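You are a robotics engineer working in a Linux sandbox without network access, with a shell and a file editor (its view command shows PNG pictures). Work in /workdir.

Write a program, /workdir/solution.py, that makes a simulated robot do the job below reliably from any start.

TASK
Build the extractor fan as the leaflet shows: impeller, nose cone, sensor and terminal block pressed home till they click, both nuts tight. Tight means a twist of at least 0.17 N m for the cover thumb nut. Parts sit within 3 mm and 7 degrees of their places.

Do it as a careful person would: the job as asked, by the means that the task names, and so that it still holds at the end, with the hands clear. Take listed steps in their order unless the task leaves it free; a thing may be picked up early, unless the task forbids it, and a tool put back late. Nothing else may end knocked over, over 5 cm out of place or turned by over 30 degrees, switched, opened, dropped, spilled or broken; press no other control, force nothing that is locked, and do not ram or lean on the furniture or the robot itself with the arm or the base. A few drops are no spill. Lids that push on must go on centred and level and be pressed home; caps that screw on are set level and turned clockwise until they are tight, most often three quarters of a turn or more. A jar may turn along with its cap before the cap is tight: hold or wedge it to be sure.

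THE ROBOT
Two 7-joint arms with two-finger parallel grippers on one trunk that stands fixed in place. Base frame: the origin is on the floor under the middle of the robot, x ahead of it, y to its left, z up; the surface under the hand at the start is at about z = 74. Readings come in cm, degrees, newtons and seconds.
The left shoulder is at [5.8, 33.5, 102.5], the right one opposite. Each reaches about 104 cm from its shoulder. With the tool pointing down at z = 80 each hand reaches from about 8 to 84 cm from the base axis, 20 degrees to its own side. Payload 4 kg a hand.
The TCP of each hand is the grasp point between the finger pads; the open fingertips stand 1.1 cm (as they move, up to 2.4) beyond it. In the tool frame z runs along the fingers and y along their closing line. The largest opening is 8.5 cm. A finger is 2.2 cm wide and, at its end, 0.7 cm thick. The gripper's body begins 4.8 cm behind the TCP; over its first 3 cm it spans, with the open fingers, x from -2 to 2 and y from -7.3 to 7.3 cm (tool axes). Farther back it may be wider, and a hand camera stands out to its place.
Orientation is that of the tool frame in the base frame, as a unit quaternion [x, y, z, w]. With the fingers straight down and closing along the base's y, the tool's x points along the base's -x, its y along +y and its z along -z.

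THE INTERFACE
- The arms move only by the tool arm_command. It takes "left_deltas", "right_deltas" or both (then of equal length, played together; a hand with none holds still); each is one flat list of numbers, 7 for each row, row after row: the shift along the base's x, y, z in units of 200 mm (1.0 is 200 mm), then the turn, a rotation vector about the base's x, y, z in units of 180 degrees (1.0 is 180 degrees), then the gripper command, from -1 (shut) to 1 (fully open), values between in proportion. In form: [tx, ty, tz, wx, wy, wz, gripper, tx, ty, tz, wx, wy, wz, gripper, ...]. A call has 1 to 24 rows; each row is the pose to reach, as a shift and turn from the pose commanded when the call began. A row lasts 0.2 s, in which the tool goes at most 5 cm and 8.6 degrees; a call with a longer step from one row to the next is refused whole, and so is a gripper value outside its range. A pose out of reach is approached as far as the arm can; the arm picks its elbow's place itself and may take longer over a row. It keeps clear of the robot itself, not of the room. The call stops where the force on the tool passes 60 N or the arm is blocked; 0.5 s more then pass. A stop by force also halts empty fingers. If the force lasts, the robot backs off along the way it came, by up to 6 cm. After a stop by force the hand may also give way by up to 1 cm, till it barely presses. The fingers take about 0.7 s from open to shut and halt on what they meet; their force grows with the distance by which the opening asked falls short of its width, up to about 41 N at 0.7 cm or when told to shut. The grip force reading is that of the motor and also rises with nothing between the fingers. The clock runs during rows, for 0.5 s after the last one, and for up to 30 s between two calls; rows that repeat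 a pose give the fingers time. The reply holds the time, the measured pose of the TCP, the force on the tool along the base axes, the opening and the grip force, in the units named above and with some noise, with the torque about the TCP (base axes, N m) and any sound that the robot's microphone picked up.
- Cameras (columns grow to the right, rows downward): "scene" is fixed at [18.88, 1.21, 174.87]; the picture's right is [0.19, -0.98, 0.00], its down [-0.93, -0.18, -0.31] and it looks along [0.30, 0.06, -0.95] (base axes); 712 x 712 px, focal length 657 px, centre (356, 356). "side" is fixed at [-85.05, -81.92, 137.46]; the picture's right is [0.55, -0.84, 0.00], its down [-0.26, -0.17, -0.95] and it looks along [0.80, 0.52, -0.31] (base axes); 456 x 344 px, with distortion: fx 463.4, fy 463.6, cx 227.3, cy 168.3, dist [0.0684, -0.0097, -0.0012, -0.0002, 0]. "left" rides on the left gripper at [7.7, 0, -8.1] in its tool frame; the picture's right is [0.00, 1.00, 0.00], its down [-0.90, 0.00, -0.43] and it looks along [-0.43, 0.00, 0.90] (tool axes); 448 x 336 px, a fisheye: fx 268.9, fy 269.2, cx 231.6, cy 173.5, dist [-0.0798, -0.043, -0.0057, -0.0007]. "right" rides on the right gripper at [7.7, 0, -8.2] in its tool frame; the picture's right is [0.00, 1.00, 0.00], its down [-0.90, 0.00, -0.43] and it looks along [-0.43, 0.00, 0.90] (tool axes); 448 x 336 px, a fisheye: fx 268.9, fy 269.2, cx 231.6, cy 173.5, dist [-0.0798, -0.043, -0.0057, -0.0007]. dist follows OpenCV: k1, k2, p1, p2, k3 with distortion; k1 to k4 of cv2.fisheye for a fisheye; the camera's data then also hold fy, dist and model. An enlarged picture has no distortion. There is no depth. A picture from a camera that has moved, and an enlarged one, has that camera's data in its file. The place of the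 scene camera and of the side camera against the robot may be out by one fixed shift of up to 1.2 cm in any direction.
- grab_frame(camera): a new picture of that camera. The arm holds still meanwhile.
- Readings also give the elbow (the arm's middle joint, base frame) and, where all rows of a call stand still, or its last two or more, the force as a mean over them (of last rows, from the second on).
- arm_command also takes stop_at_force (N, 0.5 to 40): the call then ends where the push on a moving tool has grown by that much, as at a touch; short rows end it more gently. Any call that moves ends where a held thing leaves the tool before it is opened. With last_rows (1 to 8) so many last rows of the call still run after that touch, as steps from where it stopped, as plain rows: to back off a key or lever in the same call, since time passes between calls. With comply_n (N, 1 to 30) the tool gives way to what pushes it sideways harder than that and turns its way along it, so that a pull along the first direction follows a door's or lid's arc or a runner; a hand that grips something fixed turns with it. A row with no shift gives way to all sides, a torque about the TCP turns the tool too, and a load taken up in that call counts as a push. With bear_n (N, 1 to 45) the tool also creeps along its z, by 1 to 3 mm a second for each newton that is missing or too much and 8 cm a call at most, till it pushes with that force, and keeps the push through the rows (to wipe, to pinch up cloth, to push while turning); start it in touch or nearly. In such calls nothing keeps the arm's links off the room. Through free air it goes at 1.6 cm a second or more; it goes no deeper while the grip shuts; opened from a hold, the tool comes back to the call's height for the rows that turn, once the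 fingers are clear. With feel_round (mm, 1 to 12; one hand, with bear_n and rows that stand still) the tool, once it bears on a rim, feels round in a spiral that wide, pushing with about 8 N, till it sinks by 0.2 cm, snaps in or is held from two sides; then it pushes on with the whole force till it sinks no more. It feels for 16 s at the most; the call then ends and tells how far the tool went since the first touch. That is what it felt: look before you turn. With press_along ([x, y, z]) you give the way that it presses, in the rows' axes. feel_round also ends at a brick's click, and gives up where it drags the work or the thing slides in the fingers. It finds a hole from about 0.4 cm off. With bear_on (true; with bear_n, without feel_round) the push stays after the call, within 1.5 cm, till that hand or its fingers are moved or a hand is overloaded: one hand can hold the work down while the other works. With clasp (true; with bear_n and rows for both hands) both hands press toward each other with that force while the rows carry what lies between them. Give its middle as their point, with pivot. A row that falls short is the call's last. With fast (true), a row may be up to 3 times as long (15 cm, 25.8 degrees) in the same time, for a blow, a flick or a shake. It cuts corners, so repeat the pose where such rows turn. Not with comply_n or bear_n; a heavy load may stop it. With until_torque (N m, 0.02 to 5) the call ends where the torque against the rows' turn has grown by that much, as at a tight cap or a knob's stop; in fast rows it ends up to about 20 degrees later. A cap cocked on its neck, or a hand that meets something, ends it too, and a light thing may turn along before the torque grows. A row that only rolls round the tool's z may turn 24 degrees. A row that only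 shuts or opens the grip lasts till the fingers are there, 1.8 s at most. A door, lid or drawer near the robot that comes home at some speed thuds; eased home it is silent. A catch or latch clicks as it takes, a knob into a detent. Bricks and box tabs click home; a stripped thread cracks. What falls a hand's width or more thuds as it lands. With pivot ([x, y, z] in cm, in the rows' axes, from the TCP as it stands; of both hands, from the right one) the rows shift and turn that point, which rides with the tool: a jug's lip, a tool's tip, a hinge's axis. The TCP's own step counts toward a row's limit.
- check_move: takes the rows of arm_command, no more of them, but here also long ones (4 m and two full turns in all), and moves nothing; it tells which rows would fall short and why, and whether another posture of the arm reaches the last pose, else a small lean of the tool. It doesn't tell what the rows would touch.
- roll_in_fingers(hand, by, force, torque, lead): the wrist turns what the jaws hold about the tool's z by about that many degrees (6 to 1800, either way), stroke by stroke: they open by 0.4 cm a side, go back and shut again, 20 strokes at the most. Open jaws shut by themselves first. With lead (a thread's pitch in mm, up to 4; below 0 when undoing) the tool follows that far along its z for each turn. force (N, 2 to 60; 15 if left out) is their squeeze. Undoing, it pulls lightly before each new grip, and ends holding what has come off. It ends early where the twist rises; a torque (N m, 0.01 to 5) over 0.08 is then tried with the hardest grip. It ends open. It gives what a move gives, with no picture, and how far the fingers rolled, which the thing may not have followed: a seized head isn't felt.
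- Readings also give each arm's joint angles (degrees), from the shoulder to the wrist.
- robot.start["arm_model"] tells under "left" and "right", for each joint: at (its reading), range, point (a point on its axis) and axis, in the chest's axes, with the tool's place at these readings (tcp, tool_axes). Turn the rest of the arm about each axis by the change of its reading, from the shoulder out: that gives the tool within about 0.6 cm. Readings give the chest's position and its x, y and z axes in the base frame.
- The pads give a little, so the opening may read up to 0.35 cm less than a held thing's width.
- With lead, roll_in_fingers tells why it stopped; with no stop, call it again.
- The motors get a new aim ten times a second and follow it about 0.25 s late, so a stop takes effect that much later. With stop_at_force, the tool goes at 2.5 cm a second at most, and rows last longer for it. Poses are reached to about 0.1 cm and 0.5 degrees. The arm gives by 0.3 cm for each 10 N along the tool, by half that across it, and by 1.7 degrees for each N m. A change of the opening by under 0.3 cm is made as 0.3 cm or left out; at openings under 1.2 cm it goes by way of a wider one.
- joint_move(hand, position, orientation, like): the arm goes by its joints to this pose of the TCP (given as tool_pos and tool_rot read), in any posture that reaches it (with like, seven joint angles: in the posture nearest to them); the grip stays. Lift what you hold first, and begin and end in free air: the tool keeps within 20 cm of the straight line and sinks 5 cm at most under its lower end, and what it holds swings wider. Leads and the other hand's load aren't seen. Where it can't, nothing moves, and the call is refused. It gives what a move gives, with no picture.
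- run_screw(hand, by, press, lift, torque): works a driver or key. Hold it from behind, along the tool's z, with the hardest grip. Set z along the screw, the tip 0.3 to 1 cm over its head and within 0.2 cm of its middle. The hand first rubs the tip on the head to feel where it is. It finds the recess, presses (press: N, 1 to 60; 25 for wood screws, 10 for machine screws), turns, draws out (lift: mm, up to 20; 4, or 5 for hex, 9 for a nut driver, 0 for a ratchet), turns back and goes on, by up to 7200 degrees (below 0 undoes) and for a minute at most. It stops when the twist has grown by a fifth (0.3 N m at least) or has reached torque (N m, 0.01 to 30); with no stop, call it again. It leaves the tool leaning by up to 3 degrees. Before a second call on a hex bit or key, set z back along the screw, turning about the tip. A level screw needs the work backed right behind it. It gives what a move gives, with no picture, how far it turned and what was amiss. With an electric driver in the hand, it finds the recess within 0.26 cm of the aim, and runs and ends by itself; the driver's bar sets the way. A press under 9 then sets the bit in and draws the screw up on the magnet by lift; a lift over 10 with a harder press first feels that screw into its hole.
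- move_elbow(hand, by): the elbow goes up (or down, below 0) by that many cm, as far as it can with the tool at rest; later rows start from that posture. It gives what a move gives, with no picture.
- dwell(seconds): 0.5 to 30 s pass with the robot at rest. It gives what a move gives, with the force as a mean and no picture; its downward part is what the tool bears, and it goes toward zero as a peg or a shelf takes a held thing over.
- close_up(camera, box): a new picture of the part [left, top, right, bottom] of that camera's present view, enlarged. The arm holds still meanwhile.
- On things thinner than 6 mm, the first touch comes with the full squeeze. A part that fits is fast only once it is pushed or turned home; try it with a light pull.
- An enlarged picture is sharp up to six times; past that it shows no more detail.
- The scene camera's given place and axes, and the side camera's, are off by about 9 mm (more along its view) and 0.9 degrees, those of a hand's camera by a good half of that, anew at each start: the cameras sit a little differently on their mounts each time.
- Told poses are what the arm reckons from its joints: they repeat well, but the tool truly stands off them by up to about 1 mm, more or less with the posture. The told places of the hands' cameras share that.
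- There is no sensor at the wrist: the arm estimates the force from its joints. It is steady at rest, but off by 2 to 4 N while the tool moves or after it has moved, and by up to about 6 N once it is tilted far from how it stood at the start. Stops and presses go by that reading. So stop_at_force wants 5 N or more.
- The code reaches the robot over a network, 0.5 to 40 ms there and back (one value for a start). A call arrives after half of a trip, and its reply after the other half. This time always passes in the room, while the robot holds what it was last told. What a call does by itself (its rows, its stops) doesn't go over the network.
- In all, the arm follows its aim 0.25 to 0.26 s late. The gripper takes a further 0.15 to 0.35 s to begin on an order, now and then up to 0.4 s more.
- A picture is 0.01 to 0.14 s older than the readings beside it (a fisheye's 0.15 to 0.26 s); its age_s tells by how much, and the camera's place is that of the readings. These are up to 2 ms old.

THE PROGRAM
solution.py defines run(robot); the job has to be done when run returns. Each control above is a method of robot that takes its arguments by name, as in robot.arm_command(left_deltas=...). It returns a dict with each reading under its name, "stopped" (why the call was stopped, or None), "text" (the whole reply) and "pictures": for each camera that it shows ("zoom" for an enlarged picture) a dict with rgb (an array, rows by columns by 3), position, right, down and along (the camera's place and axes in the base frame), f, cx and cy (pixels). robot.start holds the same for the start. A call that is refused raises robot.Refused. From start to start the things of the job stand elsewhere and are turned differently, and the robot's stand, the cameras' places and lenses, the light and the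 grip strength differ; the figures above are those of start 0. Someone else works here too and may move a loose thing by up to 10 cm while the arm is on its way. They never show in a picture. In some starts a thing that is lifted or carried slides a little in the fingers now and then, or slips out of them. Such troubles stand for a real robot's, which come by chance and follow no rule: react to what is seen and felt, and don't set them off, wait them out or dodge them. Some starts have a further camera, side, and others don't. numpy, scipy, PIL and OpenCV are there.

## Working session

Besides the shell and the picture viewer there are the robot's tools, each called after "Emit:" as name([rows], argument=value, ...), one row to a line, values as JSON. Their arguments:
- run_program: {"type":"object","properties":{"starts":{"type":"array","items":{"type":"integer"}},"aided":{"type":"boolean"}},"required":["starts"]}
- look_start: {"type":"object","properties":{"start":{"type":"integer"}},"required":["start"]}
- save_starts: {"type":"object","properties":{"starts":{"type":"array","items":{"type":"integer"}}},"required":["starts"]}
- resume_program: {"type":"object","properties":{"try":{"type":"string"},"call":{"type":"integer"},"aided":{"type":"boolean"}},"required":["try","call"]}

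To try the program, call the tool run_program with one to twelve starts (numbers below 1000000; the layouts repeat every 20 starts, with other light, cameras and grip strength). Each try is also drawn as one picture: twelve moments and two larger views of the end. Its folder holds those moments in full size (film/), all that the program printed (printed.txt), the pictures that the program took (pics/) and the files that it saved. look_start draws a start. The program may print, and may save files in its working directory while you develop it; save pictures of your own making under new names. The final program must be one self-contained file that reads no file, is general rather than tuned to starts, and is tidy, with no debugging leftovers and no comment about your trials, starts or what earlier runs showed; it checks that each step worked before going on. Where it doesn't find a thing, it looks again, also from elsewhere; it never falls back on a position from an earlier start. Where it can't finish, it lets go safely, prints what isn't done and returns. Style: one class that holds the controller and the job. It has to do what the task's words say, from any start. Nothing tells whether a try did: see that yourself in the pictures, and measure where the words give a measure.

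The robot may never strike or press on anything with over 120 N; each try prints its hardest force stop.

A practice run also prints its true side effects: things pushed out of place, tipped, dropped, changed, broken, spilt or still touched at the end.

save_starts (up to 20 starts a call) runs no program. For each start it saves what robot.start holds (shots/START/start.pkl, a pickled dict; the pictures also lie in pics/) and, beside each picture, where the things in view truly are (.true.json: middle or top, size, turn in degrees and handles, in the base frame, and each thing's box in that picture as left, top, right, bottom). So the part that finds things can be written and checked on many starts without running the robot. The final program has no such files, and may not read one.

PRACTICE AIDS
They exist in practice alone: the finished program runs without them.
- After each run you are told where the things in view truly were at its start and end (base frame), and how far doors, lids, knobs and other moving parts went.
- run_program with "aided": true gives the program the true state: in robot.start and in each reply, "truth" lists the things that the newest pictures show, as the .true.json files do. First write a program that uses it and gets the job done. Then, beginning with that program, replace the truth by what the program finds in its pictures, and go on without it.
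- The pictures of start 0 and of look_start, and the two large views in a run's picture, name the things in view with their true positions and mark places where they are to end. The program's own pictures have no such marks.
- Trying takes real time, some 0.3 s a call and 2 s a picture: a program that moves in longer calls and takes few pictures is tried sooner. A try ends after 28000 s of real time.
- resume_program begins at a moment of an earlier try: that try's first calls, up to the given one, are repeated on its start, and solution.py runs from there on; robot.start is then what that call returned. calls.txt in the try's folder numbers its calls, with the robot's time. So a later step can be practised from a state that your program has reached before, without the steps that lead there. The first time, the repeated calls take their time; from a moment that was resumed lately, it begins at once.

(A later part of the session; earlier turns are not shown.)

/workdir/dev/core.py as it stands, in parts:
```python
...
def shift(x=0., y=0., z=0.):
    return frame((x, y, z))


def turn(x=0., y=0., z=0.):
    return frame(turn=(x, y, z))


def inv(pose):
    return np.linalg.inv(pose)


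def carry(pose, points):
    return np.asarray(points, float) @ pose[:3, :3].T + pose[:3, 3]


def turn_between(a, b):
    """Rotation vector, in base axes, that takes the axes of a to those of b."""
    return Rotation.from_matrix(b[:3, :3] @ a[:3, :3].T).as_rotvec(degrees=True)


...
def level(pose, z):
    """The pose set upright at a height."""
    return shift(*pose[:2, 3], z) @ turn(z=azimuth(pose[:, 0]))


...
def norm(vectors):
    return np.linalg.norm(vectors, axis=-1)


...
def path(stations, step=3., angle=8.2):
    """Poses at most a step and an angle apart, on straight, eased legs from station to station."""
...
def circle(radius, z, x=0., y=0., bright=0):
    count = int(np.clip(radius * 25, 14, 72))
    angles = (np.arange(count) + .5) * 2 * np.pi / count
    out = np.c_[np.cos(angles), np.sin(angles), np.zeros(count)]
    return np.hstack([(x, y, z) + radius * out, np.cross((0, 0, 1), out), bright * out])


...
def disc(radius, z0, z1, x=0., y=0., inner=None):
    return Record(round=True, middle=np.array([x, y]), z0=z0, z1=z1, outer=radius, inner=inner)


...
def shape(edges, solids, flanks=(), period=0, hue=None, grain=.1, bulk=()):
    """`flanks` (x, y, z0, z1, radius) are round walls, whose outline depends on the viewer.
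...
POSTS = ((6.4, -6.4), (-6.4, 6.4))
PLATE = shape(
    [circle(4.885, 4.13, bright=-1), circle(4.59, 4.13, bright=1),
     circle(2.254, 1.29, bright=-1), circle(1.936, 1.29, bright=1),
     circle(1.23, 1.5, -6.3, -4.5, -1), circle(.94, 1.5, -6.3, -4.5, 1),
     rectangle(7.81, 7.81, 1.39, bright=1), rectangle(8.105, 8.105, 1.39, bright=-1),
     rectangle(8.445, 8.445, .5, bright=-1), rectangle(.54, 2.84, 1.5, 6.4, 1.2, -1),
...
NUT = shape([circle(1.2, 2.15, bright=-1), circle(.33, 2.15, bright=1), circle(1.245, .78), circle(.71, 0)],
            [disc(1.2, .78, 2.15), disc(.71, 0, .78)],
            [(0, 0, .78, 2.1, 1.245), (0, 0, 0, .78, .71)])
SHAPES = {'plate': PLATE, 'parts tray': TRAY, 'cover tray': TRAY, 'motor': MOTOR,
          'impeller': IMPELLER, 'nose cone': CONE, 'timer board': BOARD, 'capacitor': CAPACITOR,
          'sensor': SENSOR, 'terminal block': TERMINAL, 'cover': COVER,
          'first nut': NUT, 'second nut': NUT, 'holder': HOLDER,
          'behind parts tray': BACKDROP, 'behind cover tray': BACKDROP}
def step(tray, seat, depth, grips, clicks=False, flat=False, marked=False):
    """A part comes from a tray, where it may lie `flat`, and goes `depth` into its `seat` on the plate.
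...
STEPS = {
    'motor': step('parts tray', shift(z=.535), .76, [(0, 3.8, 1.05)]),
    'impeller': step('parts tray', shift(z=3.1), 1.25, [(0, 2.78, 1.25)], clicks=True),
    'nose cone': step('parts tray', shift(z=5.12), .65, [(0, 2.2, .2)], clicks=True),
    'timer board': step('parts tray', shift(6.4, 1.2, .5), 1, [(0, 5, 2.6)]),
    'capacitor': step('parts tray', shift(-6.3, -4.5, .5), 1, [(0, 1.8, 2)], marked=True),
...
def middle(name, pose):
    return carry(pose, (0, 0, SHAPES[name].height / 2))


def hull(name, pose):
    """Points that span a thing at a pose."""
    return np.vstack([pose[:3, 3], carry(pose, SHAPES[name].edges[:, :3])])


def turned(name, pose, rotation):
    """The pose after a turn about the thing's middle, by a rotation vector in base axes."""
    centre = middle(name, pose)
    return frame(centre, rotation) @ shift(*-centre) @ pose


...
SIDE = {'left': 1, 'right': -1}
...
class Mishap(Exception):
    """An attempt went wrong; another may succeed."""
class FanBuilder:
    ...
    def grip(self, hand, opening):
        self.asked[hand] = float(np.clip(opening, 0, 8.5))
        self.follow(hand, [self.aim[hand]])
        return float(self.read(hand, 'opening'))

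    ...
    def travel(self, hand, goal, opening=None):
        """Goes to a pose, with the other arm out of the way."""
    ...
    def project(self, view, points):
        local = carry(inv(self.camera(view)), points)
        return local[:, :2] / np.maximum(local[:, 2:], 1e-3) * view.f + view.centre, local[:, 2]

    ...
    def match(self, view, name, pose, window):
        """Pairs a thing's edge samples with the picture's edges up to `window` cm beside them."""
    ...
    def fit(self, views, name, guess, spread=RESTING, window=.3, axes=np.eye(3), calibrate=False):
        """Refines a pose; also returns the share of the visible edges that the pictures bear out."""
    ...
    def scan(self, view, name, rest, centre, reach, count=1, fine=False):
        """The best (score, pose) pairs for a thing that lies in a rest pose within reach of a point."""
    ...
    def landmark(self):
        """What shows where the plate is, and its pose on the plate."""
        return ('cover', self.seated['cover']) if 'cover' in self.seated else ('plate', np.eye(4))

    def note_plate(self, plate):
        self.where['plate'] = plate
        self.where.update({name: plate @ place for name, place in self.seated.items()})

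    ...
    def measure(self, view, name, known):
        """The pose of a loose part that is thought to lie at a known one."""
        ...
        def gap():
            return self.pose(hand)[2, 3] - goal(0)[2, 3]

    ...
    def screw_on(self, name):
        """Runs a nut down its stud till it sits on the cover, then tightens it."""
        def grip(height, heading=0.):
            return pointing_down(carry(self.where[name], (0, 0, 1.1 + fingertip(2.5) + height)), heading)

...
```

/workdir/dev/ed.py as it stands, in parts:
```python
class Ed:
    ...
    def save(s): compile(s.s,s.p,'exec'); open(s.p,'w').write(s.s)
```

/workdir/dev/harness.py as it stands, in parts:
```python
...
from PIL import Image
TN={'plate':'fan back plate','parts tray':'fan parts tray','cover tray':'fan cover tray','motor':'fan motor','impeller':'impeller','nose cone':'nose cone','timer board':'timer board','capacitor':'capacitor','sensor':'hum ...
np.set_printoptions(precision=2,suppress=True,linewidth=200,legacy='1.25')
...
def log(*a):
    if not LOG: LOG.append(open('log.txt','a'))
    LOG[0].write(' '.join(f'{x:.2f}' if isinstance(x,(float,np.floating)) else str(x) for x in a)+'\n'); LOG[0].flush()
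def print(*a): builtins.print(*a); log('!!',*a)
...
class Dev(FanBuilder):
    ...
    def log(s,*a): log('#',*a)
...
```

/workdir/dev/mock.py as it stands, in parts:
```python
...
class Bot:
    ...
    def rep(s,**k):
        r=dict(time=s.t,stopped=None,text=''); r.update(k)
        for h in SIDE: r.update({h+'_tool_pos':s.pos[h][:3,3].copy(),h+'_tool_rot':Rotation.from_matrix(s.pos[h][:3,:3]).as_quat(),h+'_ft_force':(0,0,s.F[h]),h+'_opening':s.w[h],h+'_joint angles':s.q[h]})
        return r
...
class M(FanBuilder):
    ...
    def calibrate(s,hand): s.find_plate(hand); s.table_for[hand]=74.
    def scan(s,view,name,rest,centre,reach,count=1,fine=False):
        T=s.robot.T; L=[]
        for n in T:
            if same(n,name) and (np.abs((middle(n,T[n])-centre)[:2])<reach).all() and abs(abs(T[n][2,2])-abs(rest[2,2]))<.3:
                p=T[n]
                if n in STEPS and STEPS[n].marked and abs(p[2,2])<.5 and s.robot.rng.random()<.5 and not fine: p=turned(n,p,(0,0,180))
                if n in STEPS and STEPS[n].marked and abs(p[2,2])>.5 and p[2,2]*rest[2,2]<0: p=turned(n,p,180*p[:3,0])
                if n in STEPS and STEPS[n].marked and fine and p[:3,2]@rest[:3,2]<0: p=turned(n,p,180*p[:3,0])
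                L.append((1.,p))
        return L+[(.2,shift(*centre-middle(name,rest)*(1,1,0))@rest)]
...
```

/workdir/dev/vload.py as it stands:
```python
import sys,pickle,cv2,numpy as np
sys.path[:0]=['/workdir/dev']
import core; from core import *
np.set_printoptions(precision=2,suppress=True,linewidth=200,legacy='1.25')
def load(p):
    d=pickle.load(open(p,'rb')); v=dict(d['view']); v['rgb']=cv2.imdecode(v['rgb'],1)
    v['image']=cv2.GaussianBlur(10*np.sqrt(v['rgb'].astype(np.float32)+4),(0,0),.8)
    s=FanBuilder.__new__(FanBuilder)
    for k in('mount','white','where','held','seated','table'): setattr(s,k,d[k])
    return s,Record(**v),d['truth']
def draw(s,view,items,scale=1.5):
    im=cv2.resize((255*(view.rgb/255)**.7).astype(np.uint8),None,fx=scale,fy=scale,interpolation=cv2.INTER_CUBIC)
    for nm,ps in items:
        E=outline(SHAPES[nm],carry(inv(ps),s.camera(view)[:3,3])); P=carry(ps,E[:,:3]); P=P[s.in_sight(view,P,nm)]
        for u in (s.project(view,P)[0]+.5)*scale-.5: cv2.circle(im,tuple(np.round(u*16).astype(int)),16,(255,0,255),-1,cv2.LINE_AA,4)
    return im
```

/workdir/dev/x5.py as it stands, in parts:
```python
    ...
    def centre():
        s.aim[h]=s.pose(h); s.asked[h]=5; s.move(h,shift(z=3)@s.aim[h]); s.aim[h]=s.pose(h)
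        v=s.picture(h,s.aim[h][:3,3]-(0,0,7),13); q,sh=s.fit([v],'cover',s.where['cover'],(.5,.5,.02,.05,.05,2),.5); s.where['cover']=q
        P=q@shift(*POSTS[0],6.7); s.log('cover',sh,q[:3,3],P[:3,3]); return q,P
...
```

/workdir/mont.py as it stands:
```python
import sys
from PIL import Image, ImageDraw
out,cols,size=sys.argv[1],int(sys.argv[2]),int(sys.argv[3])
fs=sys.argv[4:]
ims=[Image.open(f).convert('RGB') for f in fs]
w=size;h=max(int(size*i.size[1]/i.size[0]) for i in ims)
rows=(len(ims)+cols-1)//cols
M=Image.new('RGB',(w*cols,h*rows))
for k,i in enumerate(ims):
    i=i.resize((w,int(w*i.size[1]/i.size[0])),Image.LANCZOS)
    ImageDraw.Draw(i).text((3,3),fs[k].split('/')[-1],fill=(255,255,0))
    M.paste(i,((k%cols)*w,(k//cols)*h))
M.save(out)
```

```bash
cd /workdir && python3 - <<'EOF'
import re,glob,collections,numpy as np
D=collections.defaultdict(list)
for run in sorted(glob.glob('runs/02[5-8]*')+glob.glob('runs/033*')):
    prev=None
    for l in open(run+'/log.txt'):
        m=re.match(r'# fit\[(\w+)\] ([a-z ]+) (\d\.\d\d)',l)
        if m:
            k=(m[1],m[2].replace('first ','').replace('second ',''))
            if prev==k: D[k][-1]=max(D[k][-1],float(m[3]))
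            else: D[k].append(float(m[3]))
            prev=k
        elif not l.startswith('#'): prev=None
for k in sorted(D): a=np.sort(D[k]); print(k,len(a),a[:6],'med',np.median(a))
EOF
```

```text
('calibrate', 'plate') 26 [0.78 0.82 0.83 0.83 0.83 0.84] med 0.84
('check_load', 'capacitor') 13 [0.77 0.83 0.84 0.86 0.86 0.89] med 0.9
('check_load', 'cover') 11 [0.65 0.89 0.93 0.94 0.94 0.95] med 0.95
('check_load', 'impeller') 13 [0.77 0.79 0.79 0.8  0.8  0.81] med 0.82
('check_load', 'motor') 13 [0.81 0.81 0.83 0.84 0.85 0.85] med 0.86
('check_load', 'nose cone') 16 [0.7  0.8  0.82 0.83 0.83 0.84] med 0.87
('check_load', 'nut') 34 [0.48 0.5  0.51 0.53 0.55 0.55] med 0.61
('check_load', 'sensor') 13 [0.72 0.76 0.78 0.78 0.79 0.81] med 0.81
('check_load', 'terminal block') 14 [0.66 0.68 0.69 0.69 0.73 0.74] med 0.745
('check_load', 'timer board') 14 [0.83 0.86 0.86 0.87 0.87 0.88] med 0.88
('check_plate', 'cover') 124 [0.43 0.49 0.51 0.51 0.52 0.53] med 0.94
('check_plate', 'plate') 107 [0.61 0.64 0.68 0.69 0.69 0.69] med 0.79
('find_plate', 'cover') 2 [0.92 0.95] med 0.935
('find_plate', 'plate') 45 [0.72 0.73 0.74 0.74 0.75 0.75] med 0.83
('find_top', 'capacitor') 2 [0.94 0.96] med 0.95
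('find_top', 'sensor') 11 [0.66 0.95 0.96 0.97 0.98 0.99] med 0.99
('find_top', 'terminal block') 3 [0.91 0.98 1.  ] med 0.98
('find_tray', 'parts tray') 47 [0.51 0.52 0.52 0.53 0.54 0.55] med 0.83
('inspect', 'capacitor') 2 [0.93 0.98] med 0.9550000000000001
('inspect', 'cover') 1 [0.95] med 0.95
('inspect', 'impeller') 2 [0.89 0.9 ] med 0.895
('inspect', 'motor') 3 [0.17 0.77 0.83] med 0.77
('inspect', 'nose cone') 2 [0.9  0.94] med 0.9199999999999999
('inspect', 'nut') 2 [0.69 0.86] med 0.7749999999999999
('inspect', 'sensor') 8 [0.89 0.89 0.89 0.89 0.91 0.93] med 0.9
('inspect', 'terminal block') 2 [0.98 1.  ] med 0.99
('inspect', 'timer board') 2 [0.94 0.95] med 0.945
('measure', 'capacitor') 22 [0.9  0.9  0.91 0.93 0.93 0.94] med 0.96
('measure', 'cover') 10 [0.73 0.89 0.91 0.94 0.94 0.95] med 0.945
('measure', 'impeller') 12 [0.16 0.86 0.87 0.87 0.89 0.89] med 0.89
('measure', 'motor') 11 [0.78 0.79 0.82 0.83 0.83 0.85] med 0.85
('measure', 'nose cone') 11 [0.9  0.9  0.95 0.95 0.95 0.95] med 0.95
('measure', 'nut') 23 [0.18 0.64 0.64 0.66 0.68 0.69] med 0.73
('measure', 'sensor') 73 [0.34 0.68 0.76 0.79 0.86 0.86] med 0.97
('measure', 'terminal block') 121 [0.31 0.79 0.8  0.82 0.82 0.83] med 0.98
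('measure', 'timer board') 12 [0.77 0.84 0.86 0.95 0.96 0.97] med 0.97
('pick', 'capacitor') 13 [0.74 0.77 0.78 0.79 0.8  0.8 ] med 0.83
('pick', 'cover') 11 [0.52 0.87 0.91 0.92 0.94 0.94] med 0.94
('pick', 'impeller') 13 [0.81 0.85 0.86 0.86 0.87 0.87] med 0.87
('pick', 'motor') 13 [0.83 0.85 0.85 0.85 0.86 0.86] med 0.87
('pick', 'nose cone') 13 [0.77 0.8  0.84 0.84 0.85 0.85] med 0.87
('pick', 'nut') 24 [0.49 0.59 0.59 0.6  0.63 0.63] med 0.67
('pick', 'sensor') 29 [0.69 0.72 0.73 0.74 0.75 0.76] med 0.79
('pick', 'terminal block') 45 [0.66 0.68 0.7  0.71 0.72 0.74] med 0.85
('pick', 'timer board') 13 [0.74 0.74 0.76 0.77 0.8  0.83] med 0.84
('standing_proud', 'capacitor') 13 [0.87 0.89 0.89 0.9  0.92 0.92] med 0.93
('standing_proud', 'cover') 11 [0.93 0.95 0.95 0.95 0.95 0.95] med 0.95
('standing_proud', 'impeller') 3 [0.65 0.76 0.82] med 0.76
('standing_proud', 'motor') 13 [0.85 0.86 0.87 0.87 0.87 0.88] med 0.88
('standing_proud', 'nut') 89 [0.59 0.59 0.59 0.6  0.61 0.61] med 0.71
('standing_proud', 'timer board') 13 [0.95 0.96 0.96 0.96 0.97 0.98] med 0.98
('take_stock', 'capacitor') 15 [0.39 0.4  0.57 0.62 0.64 0.65] med 0.69
('take_stock', 'cover') 13 [0.91 0.91 0.91 0.91 0.92 0.92] med 0.92
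('take_stock', 'impeller') 15 [0.84 0.86 0.86 0.86 0.88 0.88] med 0.88
('take_stock', 'motor') 14 [0.39 0.42 0.45 0.48 0.5  0.51] med 0.52
('take_stock', 'nose cone') 15 [0.86 0.86 0.88 0.88 0.89 0.91] med 0.97
('take_stock', 'nut') 14 [0.76 0.79 0.79 0.81 0.81 0.81] med 0.82
('take_stock', 'sensor') 21 [0.44 0.66 0.66 0.67 0.69 0.71] med 0.89
('take_stock', 'terminal block') 32 [0.62 0.75 0.77 0.82 0.84 0.84] med 0.905
('take_stock', 'timer board') 15 [0.43 0.54 0.58 0.59 0.65 0.68] med 0.7
```

```bash
cd /workdir && export OMP_NUM_THREADS=1 && cat > dev/g9.py <<'EOF'
from vload import *
import glob,re
cases=[]
for run in sorted(glob.glob('/workdir/runs/02[6-8]*')+glob.glob('/workdir/runs/033*')):
    n=None; seen=set(); k=0
    for l in open(run+'/log.txt'):
        m=re.match(r'(\d+) close_up',l)
        if m: n=int(m[1])
        m=re.match(r'# fit\[(measure|check_load|pick|standing_proud)\] (\w+ nut) (\d\.\d\d).*tilt=(\d+) foot=([\d.]+)',l)
        if m and n not in seen and float(m[3])>.4 and m[4] in('0','90'):
            seen.add(n); k+=m[1]=='standing_proud'
            if m[1]=='standing_proud' and k%4: continue
            if m[1]=='pick': continue
            s,v,T=load(f'{run}/view{n:04d}.pkl'); name=m[2]
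            g=v.tool@s.held[v.hand].pose if m[1]=='check_load' else s.where[name]
            g=s.fit([v],name,g,(.3,.3,.1,.5,.5,5),.3)[0]
            cases.append((m[1] if m[4]=='0' else 'lying',s,v,name,g))
for n in (394,397):
    s,v,T=load(f'/workdir/runs/033_start15/view{n:04d}.pkl'); g=load('/workdir/runs/033_start15/view0400.pkl')[0].where['second nut']; cases.append(('lying',s,v,'second nut',g))
def model(p,pol=-1,chamfer=False):
    R,zt,rh,zh,Rl,zl,rf,rc,z0=p
    return shape([circle(R,zt,bright=pol),circle(rh,zh,bright=1),circle(Rl,zl),circle(rc,z0)]+[circle(.42,zt)]*chamfer,[disc(min(R,Rl),zl,zt,inner=.42),disc(rc,0,zl)],[(0,0,zl+.1,zt-.1,rf),(0,0,0,zl,rc)])
def score(M,show=False):
    SHAPES['first nut']=SHAPES['second nut']=M; D={}
    for k,s,v,name,g in cases: D.setdefault(k,[]).append(s.fit([v],name,g,(.3,.3,.1 if k!='lying' else .3,.5,.5,5),.2)[1])
    if show: print({k:(len(a),round(np.mean(a),3),round(min(a),2)) for k,a in D.items()})
    return np.mean([np.mean(a) for a in D.values()])
if __name__=='__main__':
    score(NUT,1); p=np.array([1.2,2.15,.33,2.08,1.2,.78,1.23,.71,0])
    score(model(p),1); score(model(p,0),1)
    best=score(model(p,0))
    for d in(.04,.02):
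        for i in (0,2,3,4,5,6,7,8):
            for sg in(1,-1):
                while True:
                    q=p.copy(); q[i]+=sg*d; sc=score(model(q,0))
                    if sc>best+.001: best,p=sc,q
                    else: break
        print(d,best,p,flush=True)
    score(model(p,0),1); score(model(p,-1),1); score(model(p,0,True),1)
EOF
cd dev && time python3 g9.py
```

```text
{'measure': (19, 0.808, 0.65), 'check_load': (18, 0.723, 0.63), 'standing_proud': (20, 0.716, 0.62), 'lying': (3, 0.616, 0.53)}
{'measure': (19, 0.883, 0.69), 'check_load': (18, 0.723, 0.64), 'standing_proud': (20, 0.706, 0.62), 'lying': (3, 0.683, 0.58)}
{'measure': (19, 0.92, 0.84), 'check_load': (18, 0.9, 0.81), 'standing_proud': (20, 0.787, 0.65), 'lying': (3, 0.857, 0.82)}
0.04 0.88654899579236 [1.2  2.15 0.33 2.12 1.2  0.78 1.27 0.67 0.  ]
0.02 0.88654899579236 [1.2  2.15 0.33 2.12 1.2  0.78 1.27 0.67 0.  ]
{'measure': (19, 0.939, 0.88), 'check_load': (18, 0.886, 0.79), 'standing_proud': (20, 0.855, 0.74), 'lying': (3, 0.865, 0.85)}
{'measure': (19, 0.906, 0.71), 'check_load': (18, 0.71, 0.58), 'standing_proud': (20, 0.748, 0.63), 'lying': (3, 0.684, 0.61)}
{'measure': (19, 0.901, 0.88), 'check_load': (18, 0.839, 0.77), 'standing_proud': (20, 0.8, 0.73), 'lying': (3, 0.836, 0.81)}
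real	2m21.876s
user	1m43.758s
sys	0m0.705s
```

```bash
cd /workdir && export OMP_NUM_THREADS=1 && cat > dev/g10.py <<'EOF'
from vload import *
import glob,re
from PIL import Image
SHAPES['first nut']=SHAPES['second nut']=shape([circle(1.2,2.15),circle(.33,2.11,bright=1),circle(1.2,.78),circle(.69,0)],[disc(1.2,.78,2.15,inner=.4),disc(.69,0,.78)],[(0,0,.88,2.05,1.26),(0,0,0,.78,.69)])
P=PLATE; zt=float(sys.argv[1]); r1=float(sys.argv[2]); r2=float(sys.argv[3])
SHAPES['plate']=shape([P.edges]+[circle(r,zt,x,y,b) for x,y in POSTS for r,b in((r1,0),(r2,1))],P.solids,P.flanks,360,grain=.2)
ims=[]
for run in sorted(glob.glob('/workdir/runs/02[6-8]*')+glob.glob('/workdir/runs/033*')):
    n=None; prev=''
    for l in open(run+'/log.txt'):
        m=re.match(r'(\d+) close_up',l)
        if m: n=int(m[1])
        if l.startswith('# LOAD'): prev=l
        if l.startswith('# fit[check_plate] cover') and 'nut' in prev and float(l.split()[3])>.6:
            prev=''
            s,v,T=load(f'{run}/view{n:04d}.pkl'); name=s.held[v.hand].name; seat=s.seated['cover']
            c,_=s.fit([v],'cover',s.where['cover'],(.5,.5,.02,.05,.05,2),.4); s.note_plate(c@inv(seat)); p0=s.where['plate']
            p,sh=s.fit([v],'plate',p0,(.15,.15,.01,.05,.05,1),.25)
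            a,b=((q@STEPS[name].seat)[:3,3] for q in(p0,p)); mm=s.match(v,'plate',p,.1)
            print(run[14:],n,name,'moved',v.tool[:3,:3].T@(b-a),'share',round(sh,2),mm.sought)
            s.note_plate(p); im=draw(s,v,[('plate',p)],3); u=(s.project(v,b[None]+(0,0,.6))[0][0]*3).astype(int)
            ims.append(cv2.getRectSubPix(im,(200,200),tuple(u.astype(float))))
ims+=[0*ims[0]]*(-len(ims)%7); Image.fromarray(np.vstack([np.hstack(ims[i:i+7]) for i in range(0,len(ims),7)])).save('/tmp/a.png')
EOF
cd dev && python3 g10.py 8.3 .3 .19
```

```text
026_start10 346 first nut moved [-0.15  0.07  0.  ] share 0.3 6
026_start10 408 second nut moved [ 0.15  0.01 -0.  ] share 0.73 37
027_start6 358 first nut moved [ 0.02 -0.02  0.  ] share 0.73 22
027_start6 420 second nut moved [ 0.24 -0.01 -0.  ] share 0.75 69
028_start11 375 first nut moved [ 0.1  -0.08  0.01] share 0.76 25
028_start11 382 first nut moved [ 0.09 -0.07  0.  ] share 0.65 31
028_start11 389 first nut moved [ 0.09 -0.08  0.  ] share 0.75 28
028_start11 396 first nut moved [ 0.09 -0.07  0.  ] share 0.7 30
028_start11 403 first nut moved [ 0.09 -0.07  0.  ] share 0.7 30
028_start11 410 first nut moved [ 0.08 -0.06  0.  ] share 0.8 25
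028_start11 472 second nut moved [ 0.18 -0.03  0.  ] share 0.72 64
028_start2 426 first nut moved [ 0.06  0.04 -0.  ] share 0.4 16
028_start2 488 second nut moved [ 0.15  0.05 -0.  ] share 0.7 33
028_start7 310 first nut moved [-0.1   0.01 -0.  ] share 0.45 16
028_start7 372 second nut moved [ 0.16  0.05 -0.01] share 0.5 30
028_start8 380 first nut moved [ 0.07 -0.08  0.01] share 0.75 28
028_start8 441 second nut moved [0.15 0.03 0.  ] share 0.69 32
033_start12 340 first nut moved [-0.14 -0.13 -0.  ] share 0.1 4
033_start12 402 second nut moved [ 0.21 -0.03 -0.01] share 0.84 49
033_start13 373 first nut moved [-0.01 -0.09  0.  ] share 0.65 19
033_start13 478 first nut moved [0.12 0.07 0.  ] share 0.62 40
033_start13 540 second nut moved [ 0.07  0.02 -0.02] share 0.53 36
033_start14 343 first nut moved [-0.11 -0.01 -0.  ] share 0.4 10
033_start14 405 second nut moved [ 0.15  0.04 -0.03] share 0.5 42
033_start14 415 second nut moved [ 0.13  0.03 -0.02] share 0.52 42
033_start15 323 first nut moved [-0.08  0.05  0.  ] share 0.4 9
033_start15 426 second nut moved [ 0.15  0.03 -0.  ] share 0.75 65
```

View /tmp/a.png

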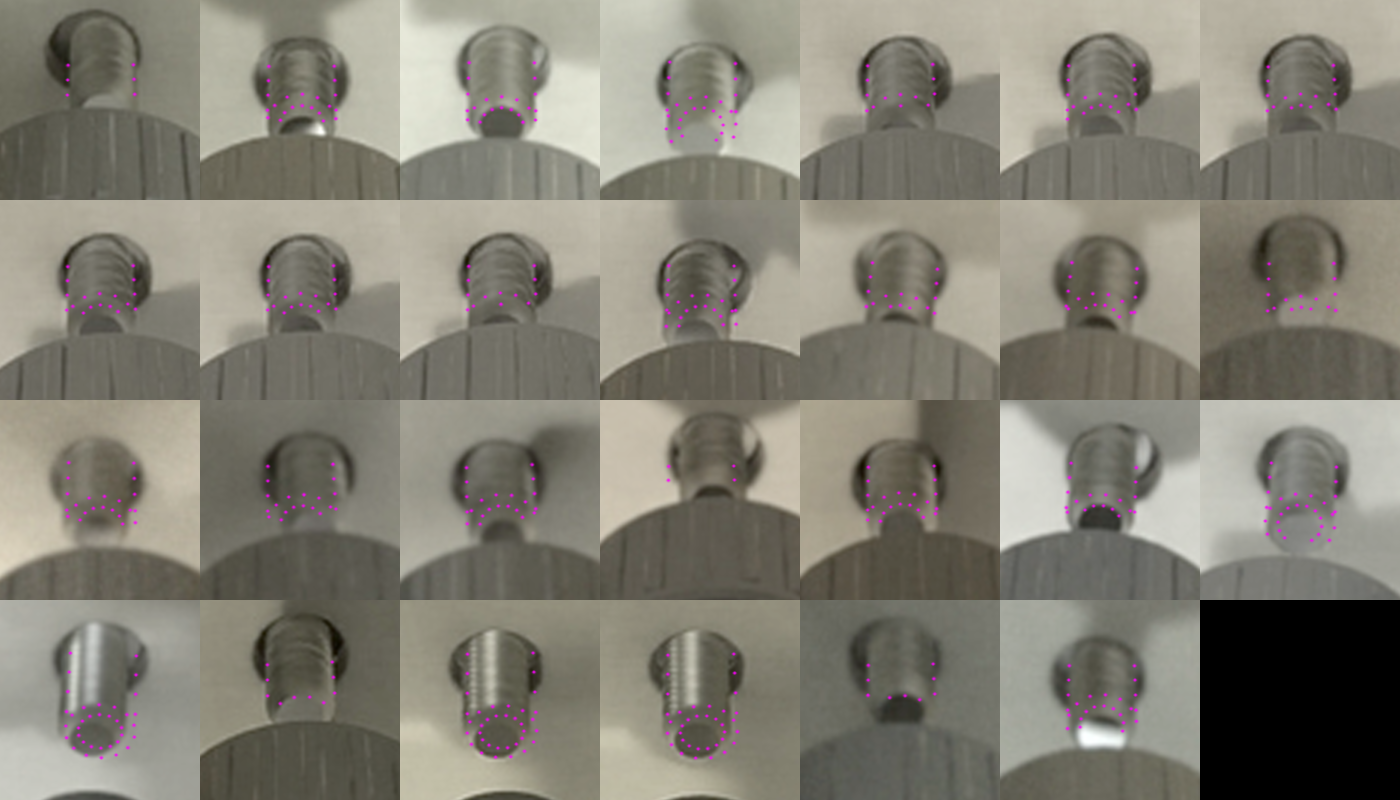

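```bash
cd /workdir && ls runs/033_start13 | grep -E '^d03[3-5]' | tr '\n' ' '; python3 mont.py /tmp/a.png 3 520 runs/033_start13/d0336.jpg runs/033_start13/d0341.jpg runs/033_start13/d0347.jpg
```

```text
d0336.jpg d0341.jpg d0347.jpg d0348.jpg d0358.jpg 
```

View /tmp/a.png

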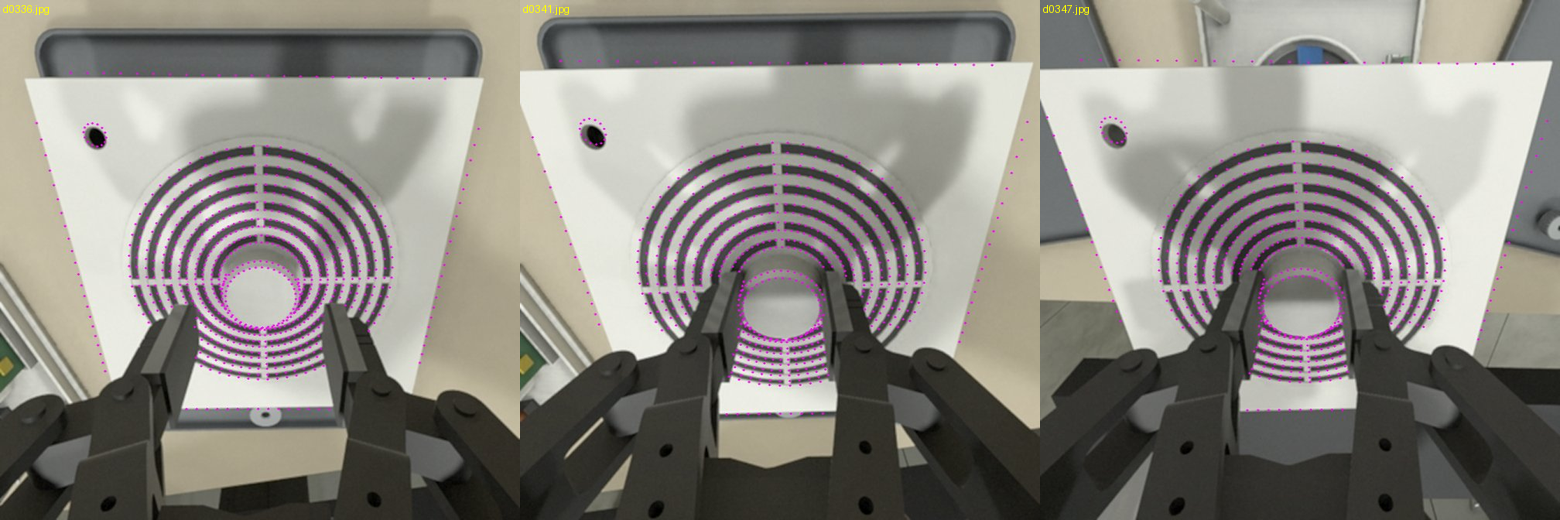

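```bash
cd /workdir && cat dev/ed.py && cat > /tmp/e.py <<'EOF'
import sys; sys.path[:0]=['/workdir/dev']
from ed import Ed
e=Ed()
e.rep("""NUT = shape([circle(1.2, 2.15, bright=-1), circle(.33, 2.15, bright=1), circle(1.245, .78), circle(.71, 0)],
            [disc(1.2, .78, 2.15), disc(.71, 0, .78)],
            [(0, 0, .78, 2.1, 1.245), (0, 0, 0, .78, .71)])""",
"""NUT = shape([circle(1.2, 2.15), circle(.33, 2.12, bright=1), circle(1.2, .78), circle(.69, 0)],
            [disc(1.2, .78, 2.15, inner=.4), disc(.69, 0, .78)],
            [(0, 0, .88, 2.05, 1.26), (0, 0, 0, .78, .69)], bulk=[disc(1.25, .78, 2.15)])""")
e.rep("""        lens = self.lens[hand]
        local = carry(inv(self.pose(hand)""","""        self.table = self.table_for.get(hand, self.table)
        lens = self.lens[hand]
        local = carry(inv(self.pose(hand)""")
e.rep("""        self.where[tray] = pose
        angle =""","""        self.table = self.table_for[view.hand]
        self.where[tray] = pose
        angle =""")
e.rep("centre, reach, count=1, fine=False):","centre, reach, count=1, fine=False, sweep=360):")
e.rep("""        period = model.period if rest[2, 2] > .9 else 360
        yaws = np.arange(0, period or 1, np""","""        sweep = min(sweep, model.period) if rest[2, 2] > .9 else sweep
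        yaws = np.arange(-sweep / 2, sweep / 2 or 1, np""")
e.rep('''"""The pose of a loose part that is thought to lie at a known one."""''','''"""The pose of a thing that is thought to lie at a known one."""''')
e.rep("shift(z=-centre[2]) @ known, centre, 1.5, fine=True)[0][1]","shift(z=-centre[2]) @ known, centre, 1.5, fine=True, sweep=30)[0][1]")
e.rep("if share < .45 or pose[:3, 2] @ known[:3, 2] < 0:","if share < .55:")
e.rep("""        pose, share = self.fit([view], name, level(self.where['plate'], self.table_for[hand]) @ seat,
                               (.5, .5, .02, .05, .05, 2), .4)
        if share < .45:
            raise Mishap('the back plate is not where it was')
        self.note_plate(pose @ inv(seat))
""","""        self.note_plate(self.measure(view, name, level(self.where['plate'], self.table) @ seat) @ inv(seat))
""")
e.rep("""        pose, share = max((pair for pair in fits if hull(name, pair[0])[:, 2].min() > self.table - .4),
                          key=second, default=(None, 0))
""","""        taken = [middle(other, pose) for other, pose in self.where.items() if SHAPES[other] is SHAPES[name]]
        fits = [(pose, share) for pose, share in fits if hull(name, pose)[:, 2].min() > self.table - .4
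                and all(norm(middle(name, pose) - point) > 1.5 for point in taken)]
        pose, share = max(fits, key=second, default=(None, 0))
""")
e.rep("""            if gap() < job.depth - .22:
                break""","""            if job.stops - .3 < gap() < job.depth - .22:
                break""")
e.rep("def step(tray, seat, depth, grips, clicks=False, flat=False, marked=False):","def step(tray, seat, depth, grips, stops=0., clicks=False, flat=False, marked=False):")
e.rep("""    Its `grips` are (heading, width, height of the fingertips). A `marked` part shows which way up
    it belongs only by the look of its top face.
    \"\"\"
    return Record(tray=tray, seat=seat, depth=depth, grips=grips, clicks=clicks, flat=flat, marked=marked)""",
"""    Its `grips` are (heading, width, height of the fingertips). A thread `stops` it short of the seat.
    A `marked` part shows which way up it belongs only by the look of its top face.
    \"\"\"
    return Record(tray=tray, seat=seat, depth=depth, grips=grips, stops=stops, clicks=clicks, flat=flat,
                  marked=marked)""")
e.rep("7.29), 1, [(0, 2.5, 1.1)]),\n    'second","7.29), 1, [(0, 2.5, 1.1)], stops=.58),\n    'second")
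e.rep("7.29), 1, [(0, 2.5, 1.1)]),\n}","7.29), 1, [(0, 2.5, 1.1)], stops=.58),\n}")
e.rep("if job.clicks or gap() > .12 and SHAPES[name] is not NUT:","if job.clicks or gap() > .12 and not job.stops:")
e.rep("""        if SHAPES[name] is NUT:
            self.screw_on(name)""","""        if job.stops:
            self.screw_on(name)""")
e.rep("heading, resists, gap = 40 - 25 * SIDE[hand], False, .6","heading, resists, gap = 40 - 25 * SIDE[hand], False, STEPS[name].stops")
e.rep("if norm((place - job.seat)[:2, 3]) < .25 and","if norm((place - job.seat)[:2, 3]) < .5 and")
e.save()
EOF
python3 /tmp/e.py; sed -i 's/def scan(s,view,name,rest,centre,reach,count=1,fine=False):/def scan(s,view,name,rest,centre,reach,count=1,fine=False,sweep=360):/' dev/mock.py
```

```text
class Ed:
    def __init__(s,p='/workdir/dev/core.py'): s.p=p; s.s=open(p).read()
    def rep(s,a,b,many=False):
        assert s.s.count(a)>=1 if many else s.s.count(a)==1,(a,s.s.count(a)); s.s=s.s.replace(a,b)
    def between(s,a,b,new):
        i=s.s.index(a); j=s.s.index(b,i); s.s=s.s[:i]+new+s.s[j:]
    def save(s): compile(s.s,s.p,'exec'); open(s.p,'w').write(s.s)
```

```bash
cd /workdir && cat > /tmp/e.py <<'EOF'
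import sys; sys.path[:0]=['/workdir/dev']
from ed import Ed
e=Ed()
e.rep("if job.stops - .3 < gap() < job.depth - .22:","if gap() < job.depth - .22:")
e.rep("A thread `stops` it short of the seat.","A nut has that much `thread` to run down.")
e.rep("stops=stops","thread=thread"); e.rep("stops=0.","thread=0."); e.rep("stops=.58","thread=.58",True); e.rep(".stops",".thread",True)
e.rep("        for _ in range(12):\n            self.travel(hand, grip(gap + 3","        for _ in range(8):\n            self.travel(hand, grip(gap + 3")
e.save()
EOF
python3 /tmp/e.py; export OMP_NUM_THREADS=1; cat > dev/g11.py <<'EOF'
from vload import *
import glob,re,time
for run in sys.argv[1:]:
    n=None; out=[]
    for l in open(f'/workdir/runs/{run}/log.txt'):
        m=re.match(r'(\d+) close_up',l)
        if m: n=int(m[1])
        if l.startswith('# fit[check_plate]'):
            s,v,T=load(f'/workdir/runs/{run}/view{n:04d}.pkl'); name,seat=s.landmark(); t=time.process_time()
            known=s.where['plate']@seat
            for dx in (0,1):
                try:
                    p=s.measure(v,name,shift(.7*dx,-.6*dx)@known); sh=s.fit([v],name,p,window=.06)[1]
                    c=np.array(T['fan cover' if name=='cover' else 'fan back plate']['centre'])
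                    out.append(f'{n}{name[0]}{sh:.2f}:{norm((p[:3,3]-c)[:2]):.2f}' if not dx else f'/{norm((p[:3,3]-c)[:2]):.2f}')
                except Mishap: out.append('X')
    print(run,' '.join(out).replace(' /','/'),time.process_time()-t)
EOF
cd dev; python3 g11.py 033_start13 033_start12
```

```text
033_start13 74p0.74:0.13/0.13 96p0.71:0.11/0.11 135p0.76:0.10/0.10 161p0.93:0.14/0.14 186p0.80:0.13/0.13 228p0.74:0.13 X 322p0.76:0.16/0.16 348p0.67:0.15 X 373c0.99:0.06 X X X X X X X X X X X X X X X 478c0.89:0.06 X 487c0.99:0.05 X 497c0.99:0.13 X 507c0.99:0.07 X 516c0.99:0.13 X 540c0.98:0.05 X 553c0.73:0.29 X 563c0.95:0.13 X 573c0.95:0.13 X 582c0.95:0.09 X 0.8693750449999982
033_start12 76p0.73:0.10/0.10 99p0.64:0.11/0.11 134p0.73:0.09/0.09 158p0.81:0.05/0.05 183p0.88:0.11/0.11 227p0.85:0.14/0.14 287p0.86:0.14/0.14 315p0.85:0.06/0.06 340c1.00:0.03 X 349c0.99:0.08 X 359c0.99:0.02 X 369c1.00:0.03 X 378c1.00:0.04 X 402c0.85:0.12/0.12 411c0.85:0.11/0.11 421c0.85:0.11/0.11 431c0.86:0.13/0.13 440c0.88:0.07/0.07 0.9872324110000008
```

```bash
cd /workdir/dev && export OMP_NUM_THREADS=1 && cat > /tmp/t.py <<'EOF'
import sys; sys.path[:0]=['/workdir/dev']
from vload import *
for run,n in (('033_start13',373),('033_start13',383),('033_start13',487),('033_start12',349),('033_start13',228),('033_start13',348)):
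    s,v,T=load(f'/workdir/runs/{run}/view{n:04d}.pkl'); name,seat=s.landmark(); known=s.where['plate']@seat
    c=np.array(T['fan cover' if name=='cover' else 'fan back plate']['centre'])
    for dx in(0,1):
        k=shift(.7*dx,-.6*dx)@known; centre=middle(name,k)
        sc,seen=s.scan(v,name,shift(z=-centre[2])@k,centre,1.5,fine=True,sweep=30)[0]
        p,sh=s.fit([v],name,seen,window=.4)
        print(n,name,dx,round(sc,2),(seen[:3,3]-c)[:2],turn_between(known,seen)[2].round(1),'fit',(p[:3,3]-c)[:2],turn_between(known,p)[2].round(1),round(sh,2))
EOF
python3 /tmp/t.py
```

```text
373 cover 0 0.0 [-1.43 -1.58] -15.0 fit [-1.46 -1.75] -18.9 0.2
373 cover 1 0.0 [-0.73 -2.18] -15.0 fit [-0.8  -2.15] -16.1 0.22
383 cover 0 0.0 [-0.86 -1.25] -15.0 fit [-0.67 -1.38] -20.0 0.32
383 cover 1 0.0 [-0.16 -1.85] -15.0 fit [-0.26 -1.51] -8.2 0.28
487 cover 0 0.0 [-1.44 -1.52] -15.0 fit [-1.56 -1.63] -9.1 0.2
487 cover 1 0.0 [-0.74 -2.12] -15.0 fit [-0.8  -2.13] -18.1 0.19
349 cover 0 0.0 [-1.42 -1.41] -15.0 fit [-1.6 -1.5] -14.6 0.2
349 cover 1 0.0 [-0.72 -2.01] -15.0 fit [-0.79 -2.07] -13.6 0.18
228 plate 0 0.08 [-0.    0.13] -0.9 fit [-0.05  0.12] -0.1 0.74
228 plate 1 0.0 [-0.7  -1.87] -15.0 fit [-0.51 -1.68] -13.1 0.2
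348 plate 0 0.06 [-0.32 -0.69] 3.1 fit [-0.09 -0.03] 0.1 0.56
348 plate 1 0.07 [ 1.98 -1.49] -7.0 fit [ 2.05 -1.64] -4.2 0.13
```

```bash
cd /workdir/dev && export OMP_NUM_THREADS=1 && python3 - <<'EOF'
from ed import Ed
e=Ed(); e.rep("if patch[margin:-margin, margin:-margin].any():","if fine or patch[margin:-margin, margin:-margin].any():"); e.save()
EOF
python3 /tmp/t.py; python3 g11.py 033_start13 033_start12
```

```text
373 cover 0 0.16 [-0.98 -0.98] 5.6 fit [-1.14 -1.01] 7.1 0.24
373 cover 1 0.15 [-0.73 -0.98] 8.3 fit [-0.62 -1.41] 3.1 0.27
383 cover 0 0.18 [-0.86 -1.25] -12.3 fit [-0.7  -1.36] -7.6 0.3
383 cover 1 0.16 [-0.16 -0.65] 1.5 fit [-0.35 -0.7 ] 2.5 0.42
487 cover 0 0.19 [-0.99 -0.92] -8.1 fit [-1.19 -0.9 ] -6.6 0.26
487 cover 1 0.19 [-0.74 -1.22] -12.3 fit [-0.72 -1.33] -15.4 0.28
349 cover 0 0.17 [-0.82 -1.41] 1.5 fit [-0.67 -1.29] 1.1 0.25
349 cover 1 0.17 [-0.72 -1.56] 0.1 fit [-0.58 -1.34] 0.0 0.25
228 plate 0 0.08 [-0.    0.13] -0.9 fit [-0.05  0.12] -0.1 0.74
228 plate 1 0.08 [0.3  0.13] 1.1 fit [-0.05  0.12] -0.1 0.74
348 plate 0 0.06 [-0.32 -0.69] 3.1 fit [-0.09 -0.03] 0.1 0.56
348 plate 1 0.07 [ 1.98 -1.49] -7.0 fit [ 2.05 -1.64] -4.2 0.13
033_start13 74p0.74:0.13/0.13 96p0.71:0.11/0.11 135p0.76:0.10/0.10 161p0.93:0.14/0.14 186p0.80:0.13/0.13 228p0.74:0.13/0.13 322p0.76:0.16/0.16 348p0.67:0.15 X 373c0.99:0.06 X X X X X X X X X X X X X X X 478c0.89:0.06 X 487c0.99:0.05 X 497c0.99:0.13 X 507c0.99:0.07 X 516c0.99:0.13 X 540c0.98:0.05 X 553c0.73:0.29 X 563c0.95:0.13 X 573c0.95:0.13 X 582c0.95:0.09 X 0.8842782490000012
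033_start12 76p0.73:0.10/0.10 99p0.64:0.11/0.11 134p0.73:0.09/0.09 158p0.81:0.05/0.05 183p0.88:0.11/0.11 227p0.85:0.14/0.14 287p0.86:0.14/0.14 315p0.85:0.06/0.06 340c1.00:0.03 X 349c0.99:0.08 X 359c0.99:0.02 X 369c1.00:0.03 X 378c1.00:0.04 X 402c0.85:0.12/0.12 411c0.85:0.11/0.11 421c0.85:0.11/0.11 431c0.86:0.13/0.13 440c0.88:0.07/0.07 0.8814753990000028
```

```bash
cd /workdir/dev && export OMP_NUM_THREADS=1 && cat > g12.py <<'EOF'
from vload import *
import glob,re,time,collections
def grid(s,view,name,known,offs):
    fits=[s.fit([view],name,known,window=.4)]
    if fits[0][1]<.9: fits+=[s.fit([view],name,shift(x,y)@known,window=.4) for x,y in offs]
    p,sh=max(fits,key=second)
    if sh<.55: raise Mishap
    return p
ring=[tuple(carry(turn(z=a),(.55,0,0))[:2]) for a in range(0,360,60)]
ring2=ring+[tuple(carry(turn(z=a+30*0),(1.05,0,0))[:2]) for a in range(0,360,30)]
rng=np.random.default_rng(0); R=collections.defaultdict(lambda:np.zeros((3,3),int)); tt=np.zeros(3)
for run in sys.argv[1:]:
    n=None; seen=set()
    for l in open(f'/workdir/runs/{run}/log.txt'):
        m=re.match(r'(\d+) close_up',l)
        if m: n=int(m[1])
        m=re.match(r'# fit\[(check_plate|measure)\] ([a-z ]+) (\d\.\d\d)',l)
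        if m and n not in seen and float(m[3])>.6:
            seen.add(n); s,v,T=load(f'/workdir/runs/{run}/view{n:04d}.pkl'); name=m[2]
            if name not in s.where: continue
            ref=grid(s,v,name,s.where[name],ring)
            for d in(.35,.9):
                k=shift(*carry(turn(z=rng.uniform(0,360)),(d,0,0)))@turned(name,ref,(0,0,rng.uniform(-1,1)*(2 if name in('plate','cover') else 8)))
                for i,f in enumerate((lambda:s.measure(v,name,k),lambda:grid(s,v,name,k,ring),lambda:grid(s,v,name,k,ring2))):
                    t=time.process_time()
                    try: p=f(); r=0 if norm(middle(name,p)-middle(name,ref))<.08 else 2
                    except Mishap: r=1
                    tt[i]+=time.process_time()-t; R[name.split()[-1],d][i,r]+=1
for k in sorted(R): print(k,*R[k])
print(tt)
EOF
python3 g12.py 033_start12 033_start14 > /tmp/o1 & python3 g12.py 033_start15 028_start7 > /tmp/o2; wait; paste /tmp/o1 /tmp/o2
```

```text
('block', 0.35) [11  0  0] [11  0  0] [11  0  0]	('block', 0.35) [10  0  0] [10  0  0] [10  0  0]
('block', 0.9) [11  0  0] [11  0  0] [11  0  0]	('block', 0.9) [10  0  0] [10  0  0] [10  0  0]
('board', 0.35) [2 0 0] [2 0 0] [2 0 0]	('board', 0.35) [2 0 0] [2 0 0] [2 0 0]
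('board', 0.9) [2 0 0] [1 0 1] [2 0 0]	('board', 0.9) [2 0 0] [2 0 0] [2 0 0]
('capacitor', 0.35) [4 0 0] [4 0 0] [4 0 0]	('capacitor', 0.35) [4 0 0] [4 0 0] [4 0 0]
('capacitor', 0.9) [4 0 0] [4 0 0] [4 0 0]	('capacitor', 0.9) [4 0 0] [4 0 0] [4 0 0]
('cone', 0.35) [2 0 0] [2 0 0] [2 0 0]	('cone', 0.35) [2 0 0] [2 0 0] [2 0 0]
('cone', 0.9) [2 0 0] [2 0 0] [2 0 0]	('cone', 0.9) [2 0 0] [2 0 0] [2 0 0]
('cover', 0.35) [23  0  0] [23  0  0] [23  0  0]	('cover', 0.35) [22  0  0] [22  0  0] [22  0  0]
('cover', 0.9) [10 13  0] [23  0  0] [23  0  0]	('cover', 0.9) [ 8 14  0] [21  1  0] [22  0  0]
('impeller', 0.35) [2 0 0] [2 0 0] [2 0 0]	('impeller', 0.35) [2 0 0] [2 0 0] [2 0 0]
('impeller', 0.9) [2 0 0] [2 0 0] [2 0 0]	('impeller', 0.9) [2 0 0] [2 0 0] [2 0 0]
('motor', 0.35) [2 0 0] [2 0 0] [2 0 0]	('motor', 0.35) [2 0 0] [2 0 0] [2 0 0]
('motor', 0.9) [2 0 0] [2 0 0] [2 0 0]	('motor', 0.9) [2 0 0] [2 0 0] [2 0 0]
('nut', 0.35) [4 0 0] [4 0 0] [4 0 0]	('nut', 0.35) [5 0 0] [5 0 0] [5 0 0]
('nut', 0.9) [4 0 0] [4 0 0] [4 0 0]	('nut', 0.9) [5 0 0] [5 0 0] [5 0 0]
('plate', 0.35) [15  1  0] [16  0  0] [16  0  0]	('plate', 0.35) [15  1  0] [16  0  0] [16  0  0]
('plate', 0.9) [12  4  0] [15  1  0] [16  0  0]	('plate', 0.9) [12  4  0] [15  1  0] [16  0  0]
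('sensor', 0.35) [12  0  0] [12  0  0] [12  0  0]	('sensor', 0.35) [9 0 0] [9 0 0] [9 0 0]
('sensor', 0.9) [11  0  1] [11  0  1] [12  0  0]	('sensor', 0.9) [9 0 0] [9 0 0] [9 0 0]
[ 35.71  52.82 139.32]	[ 33.58  47.27 123.46]
```

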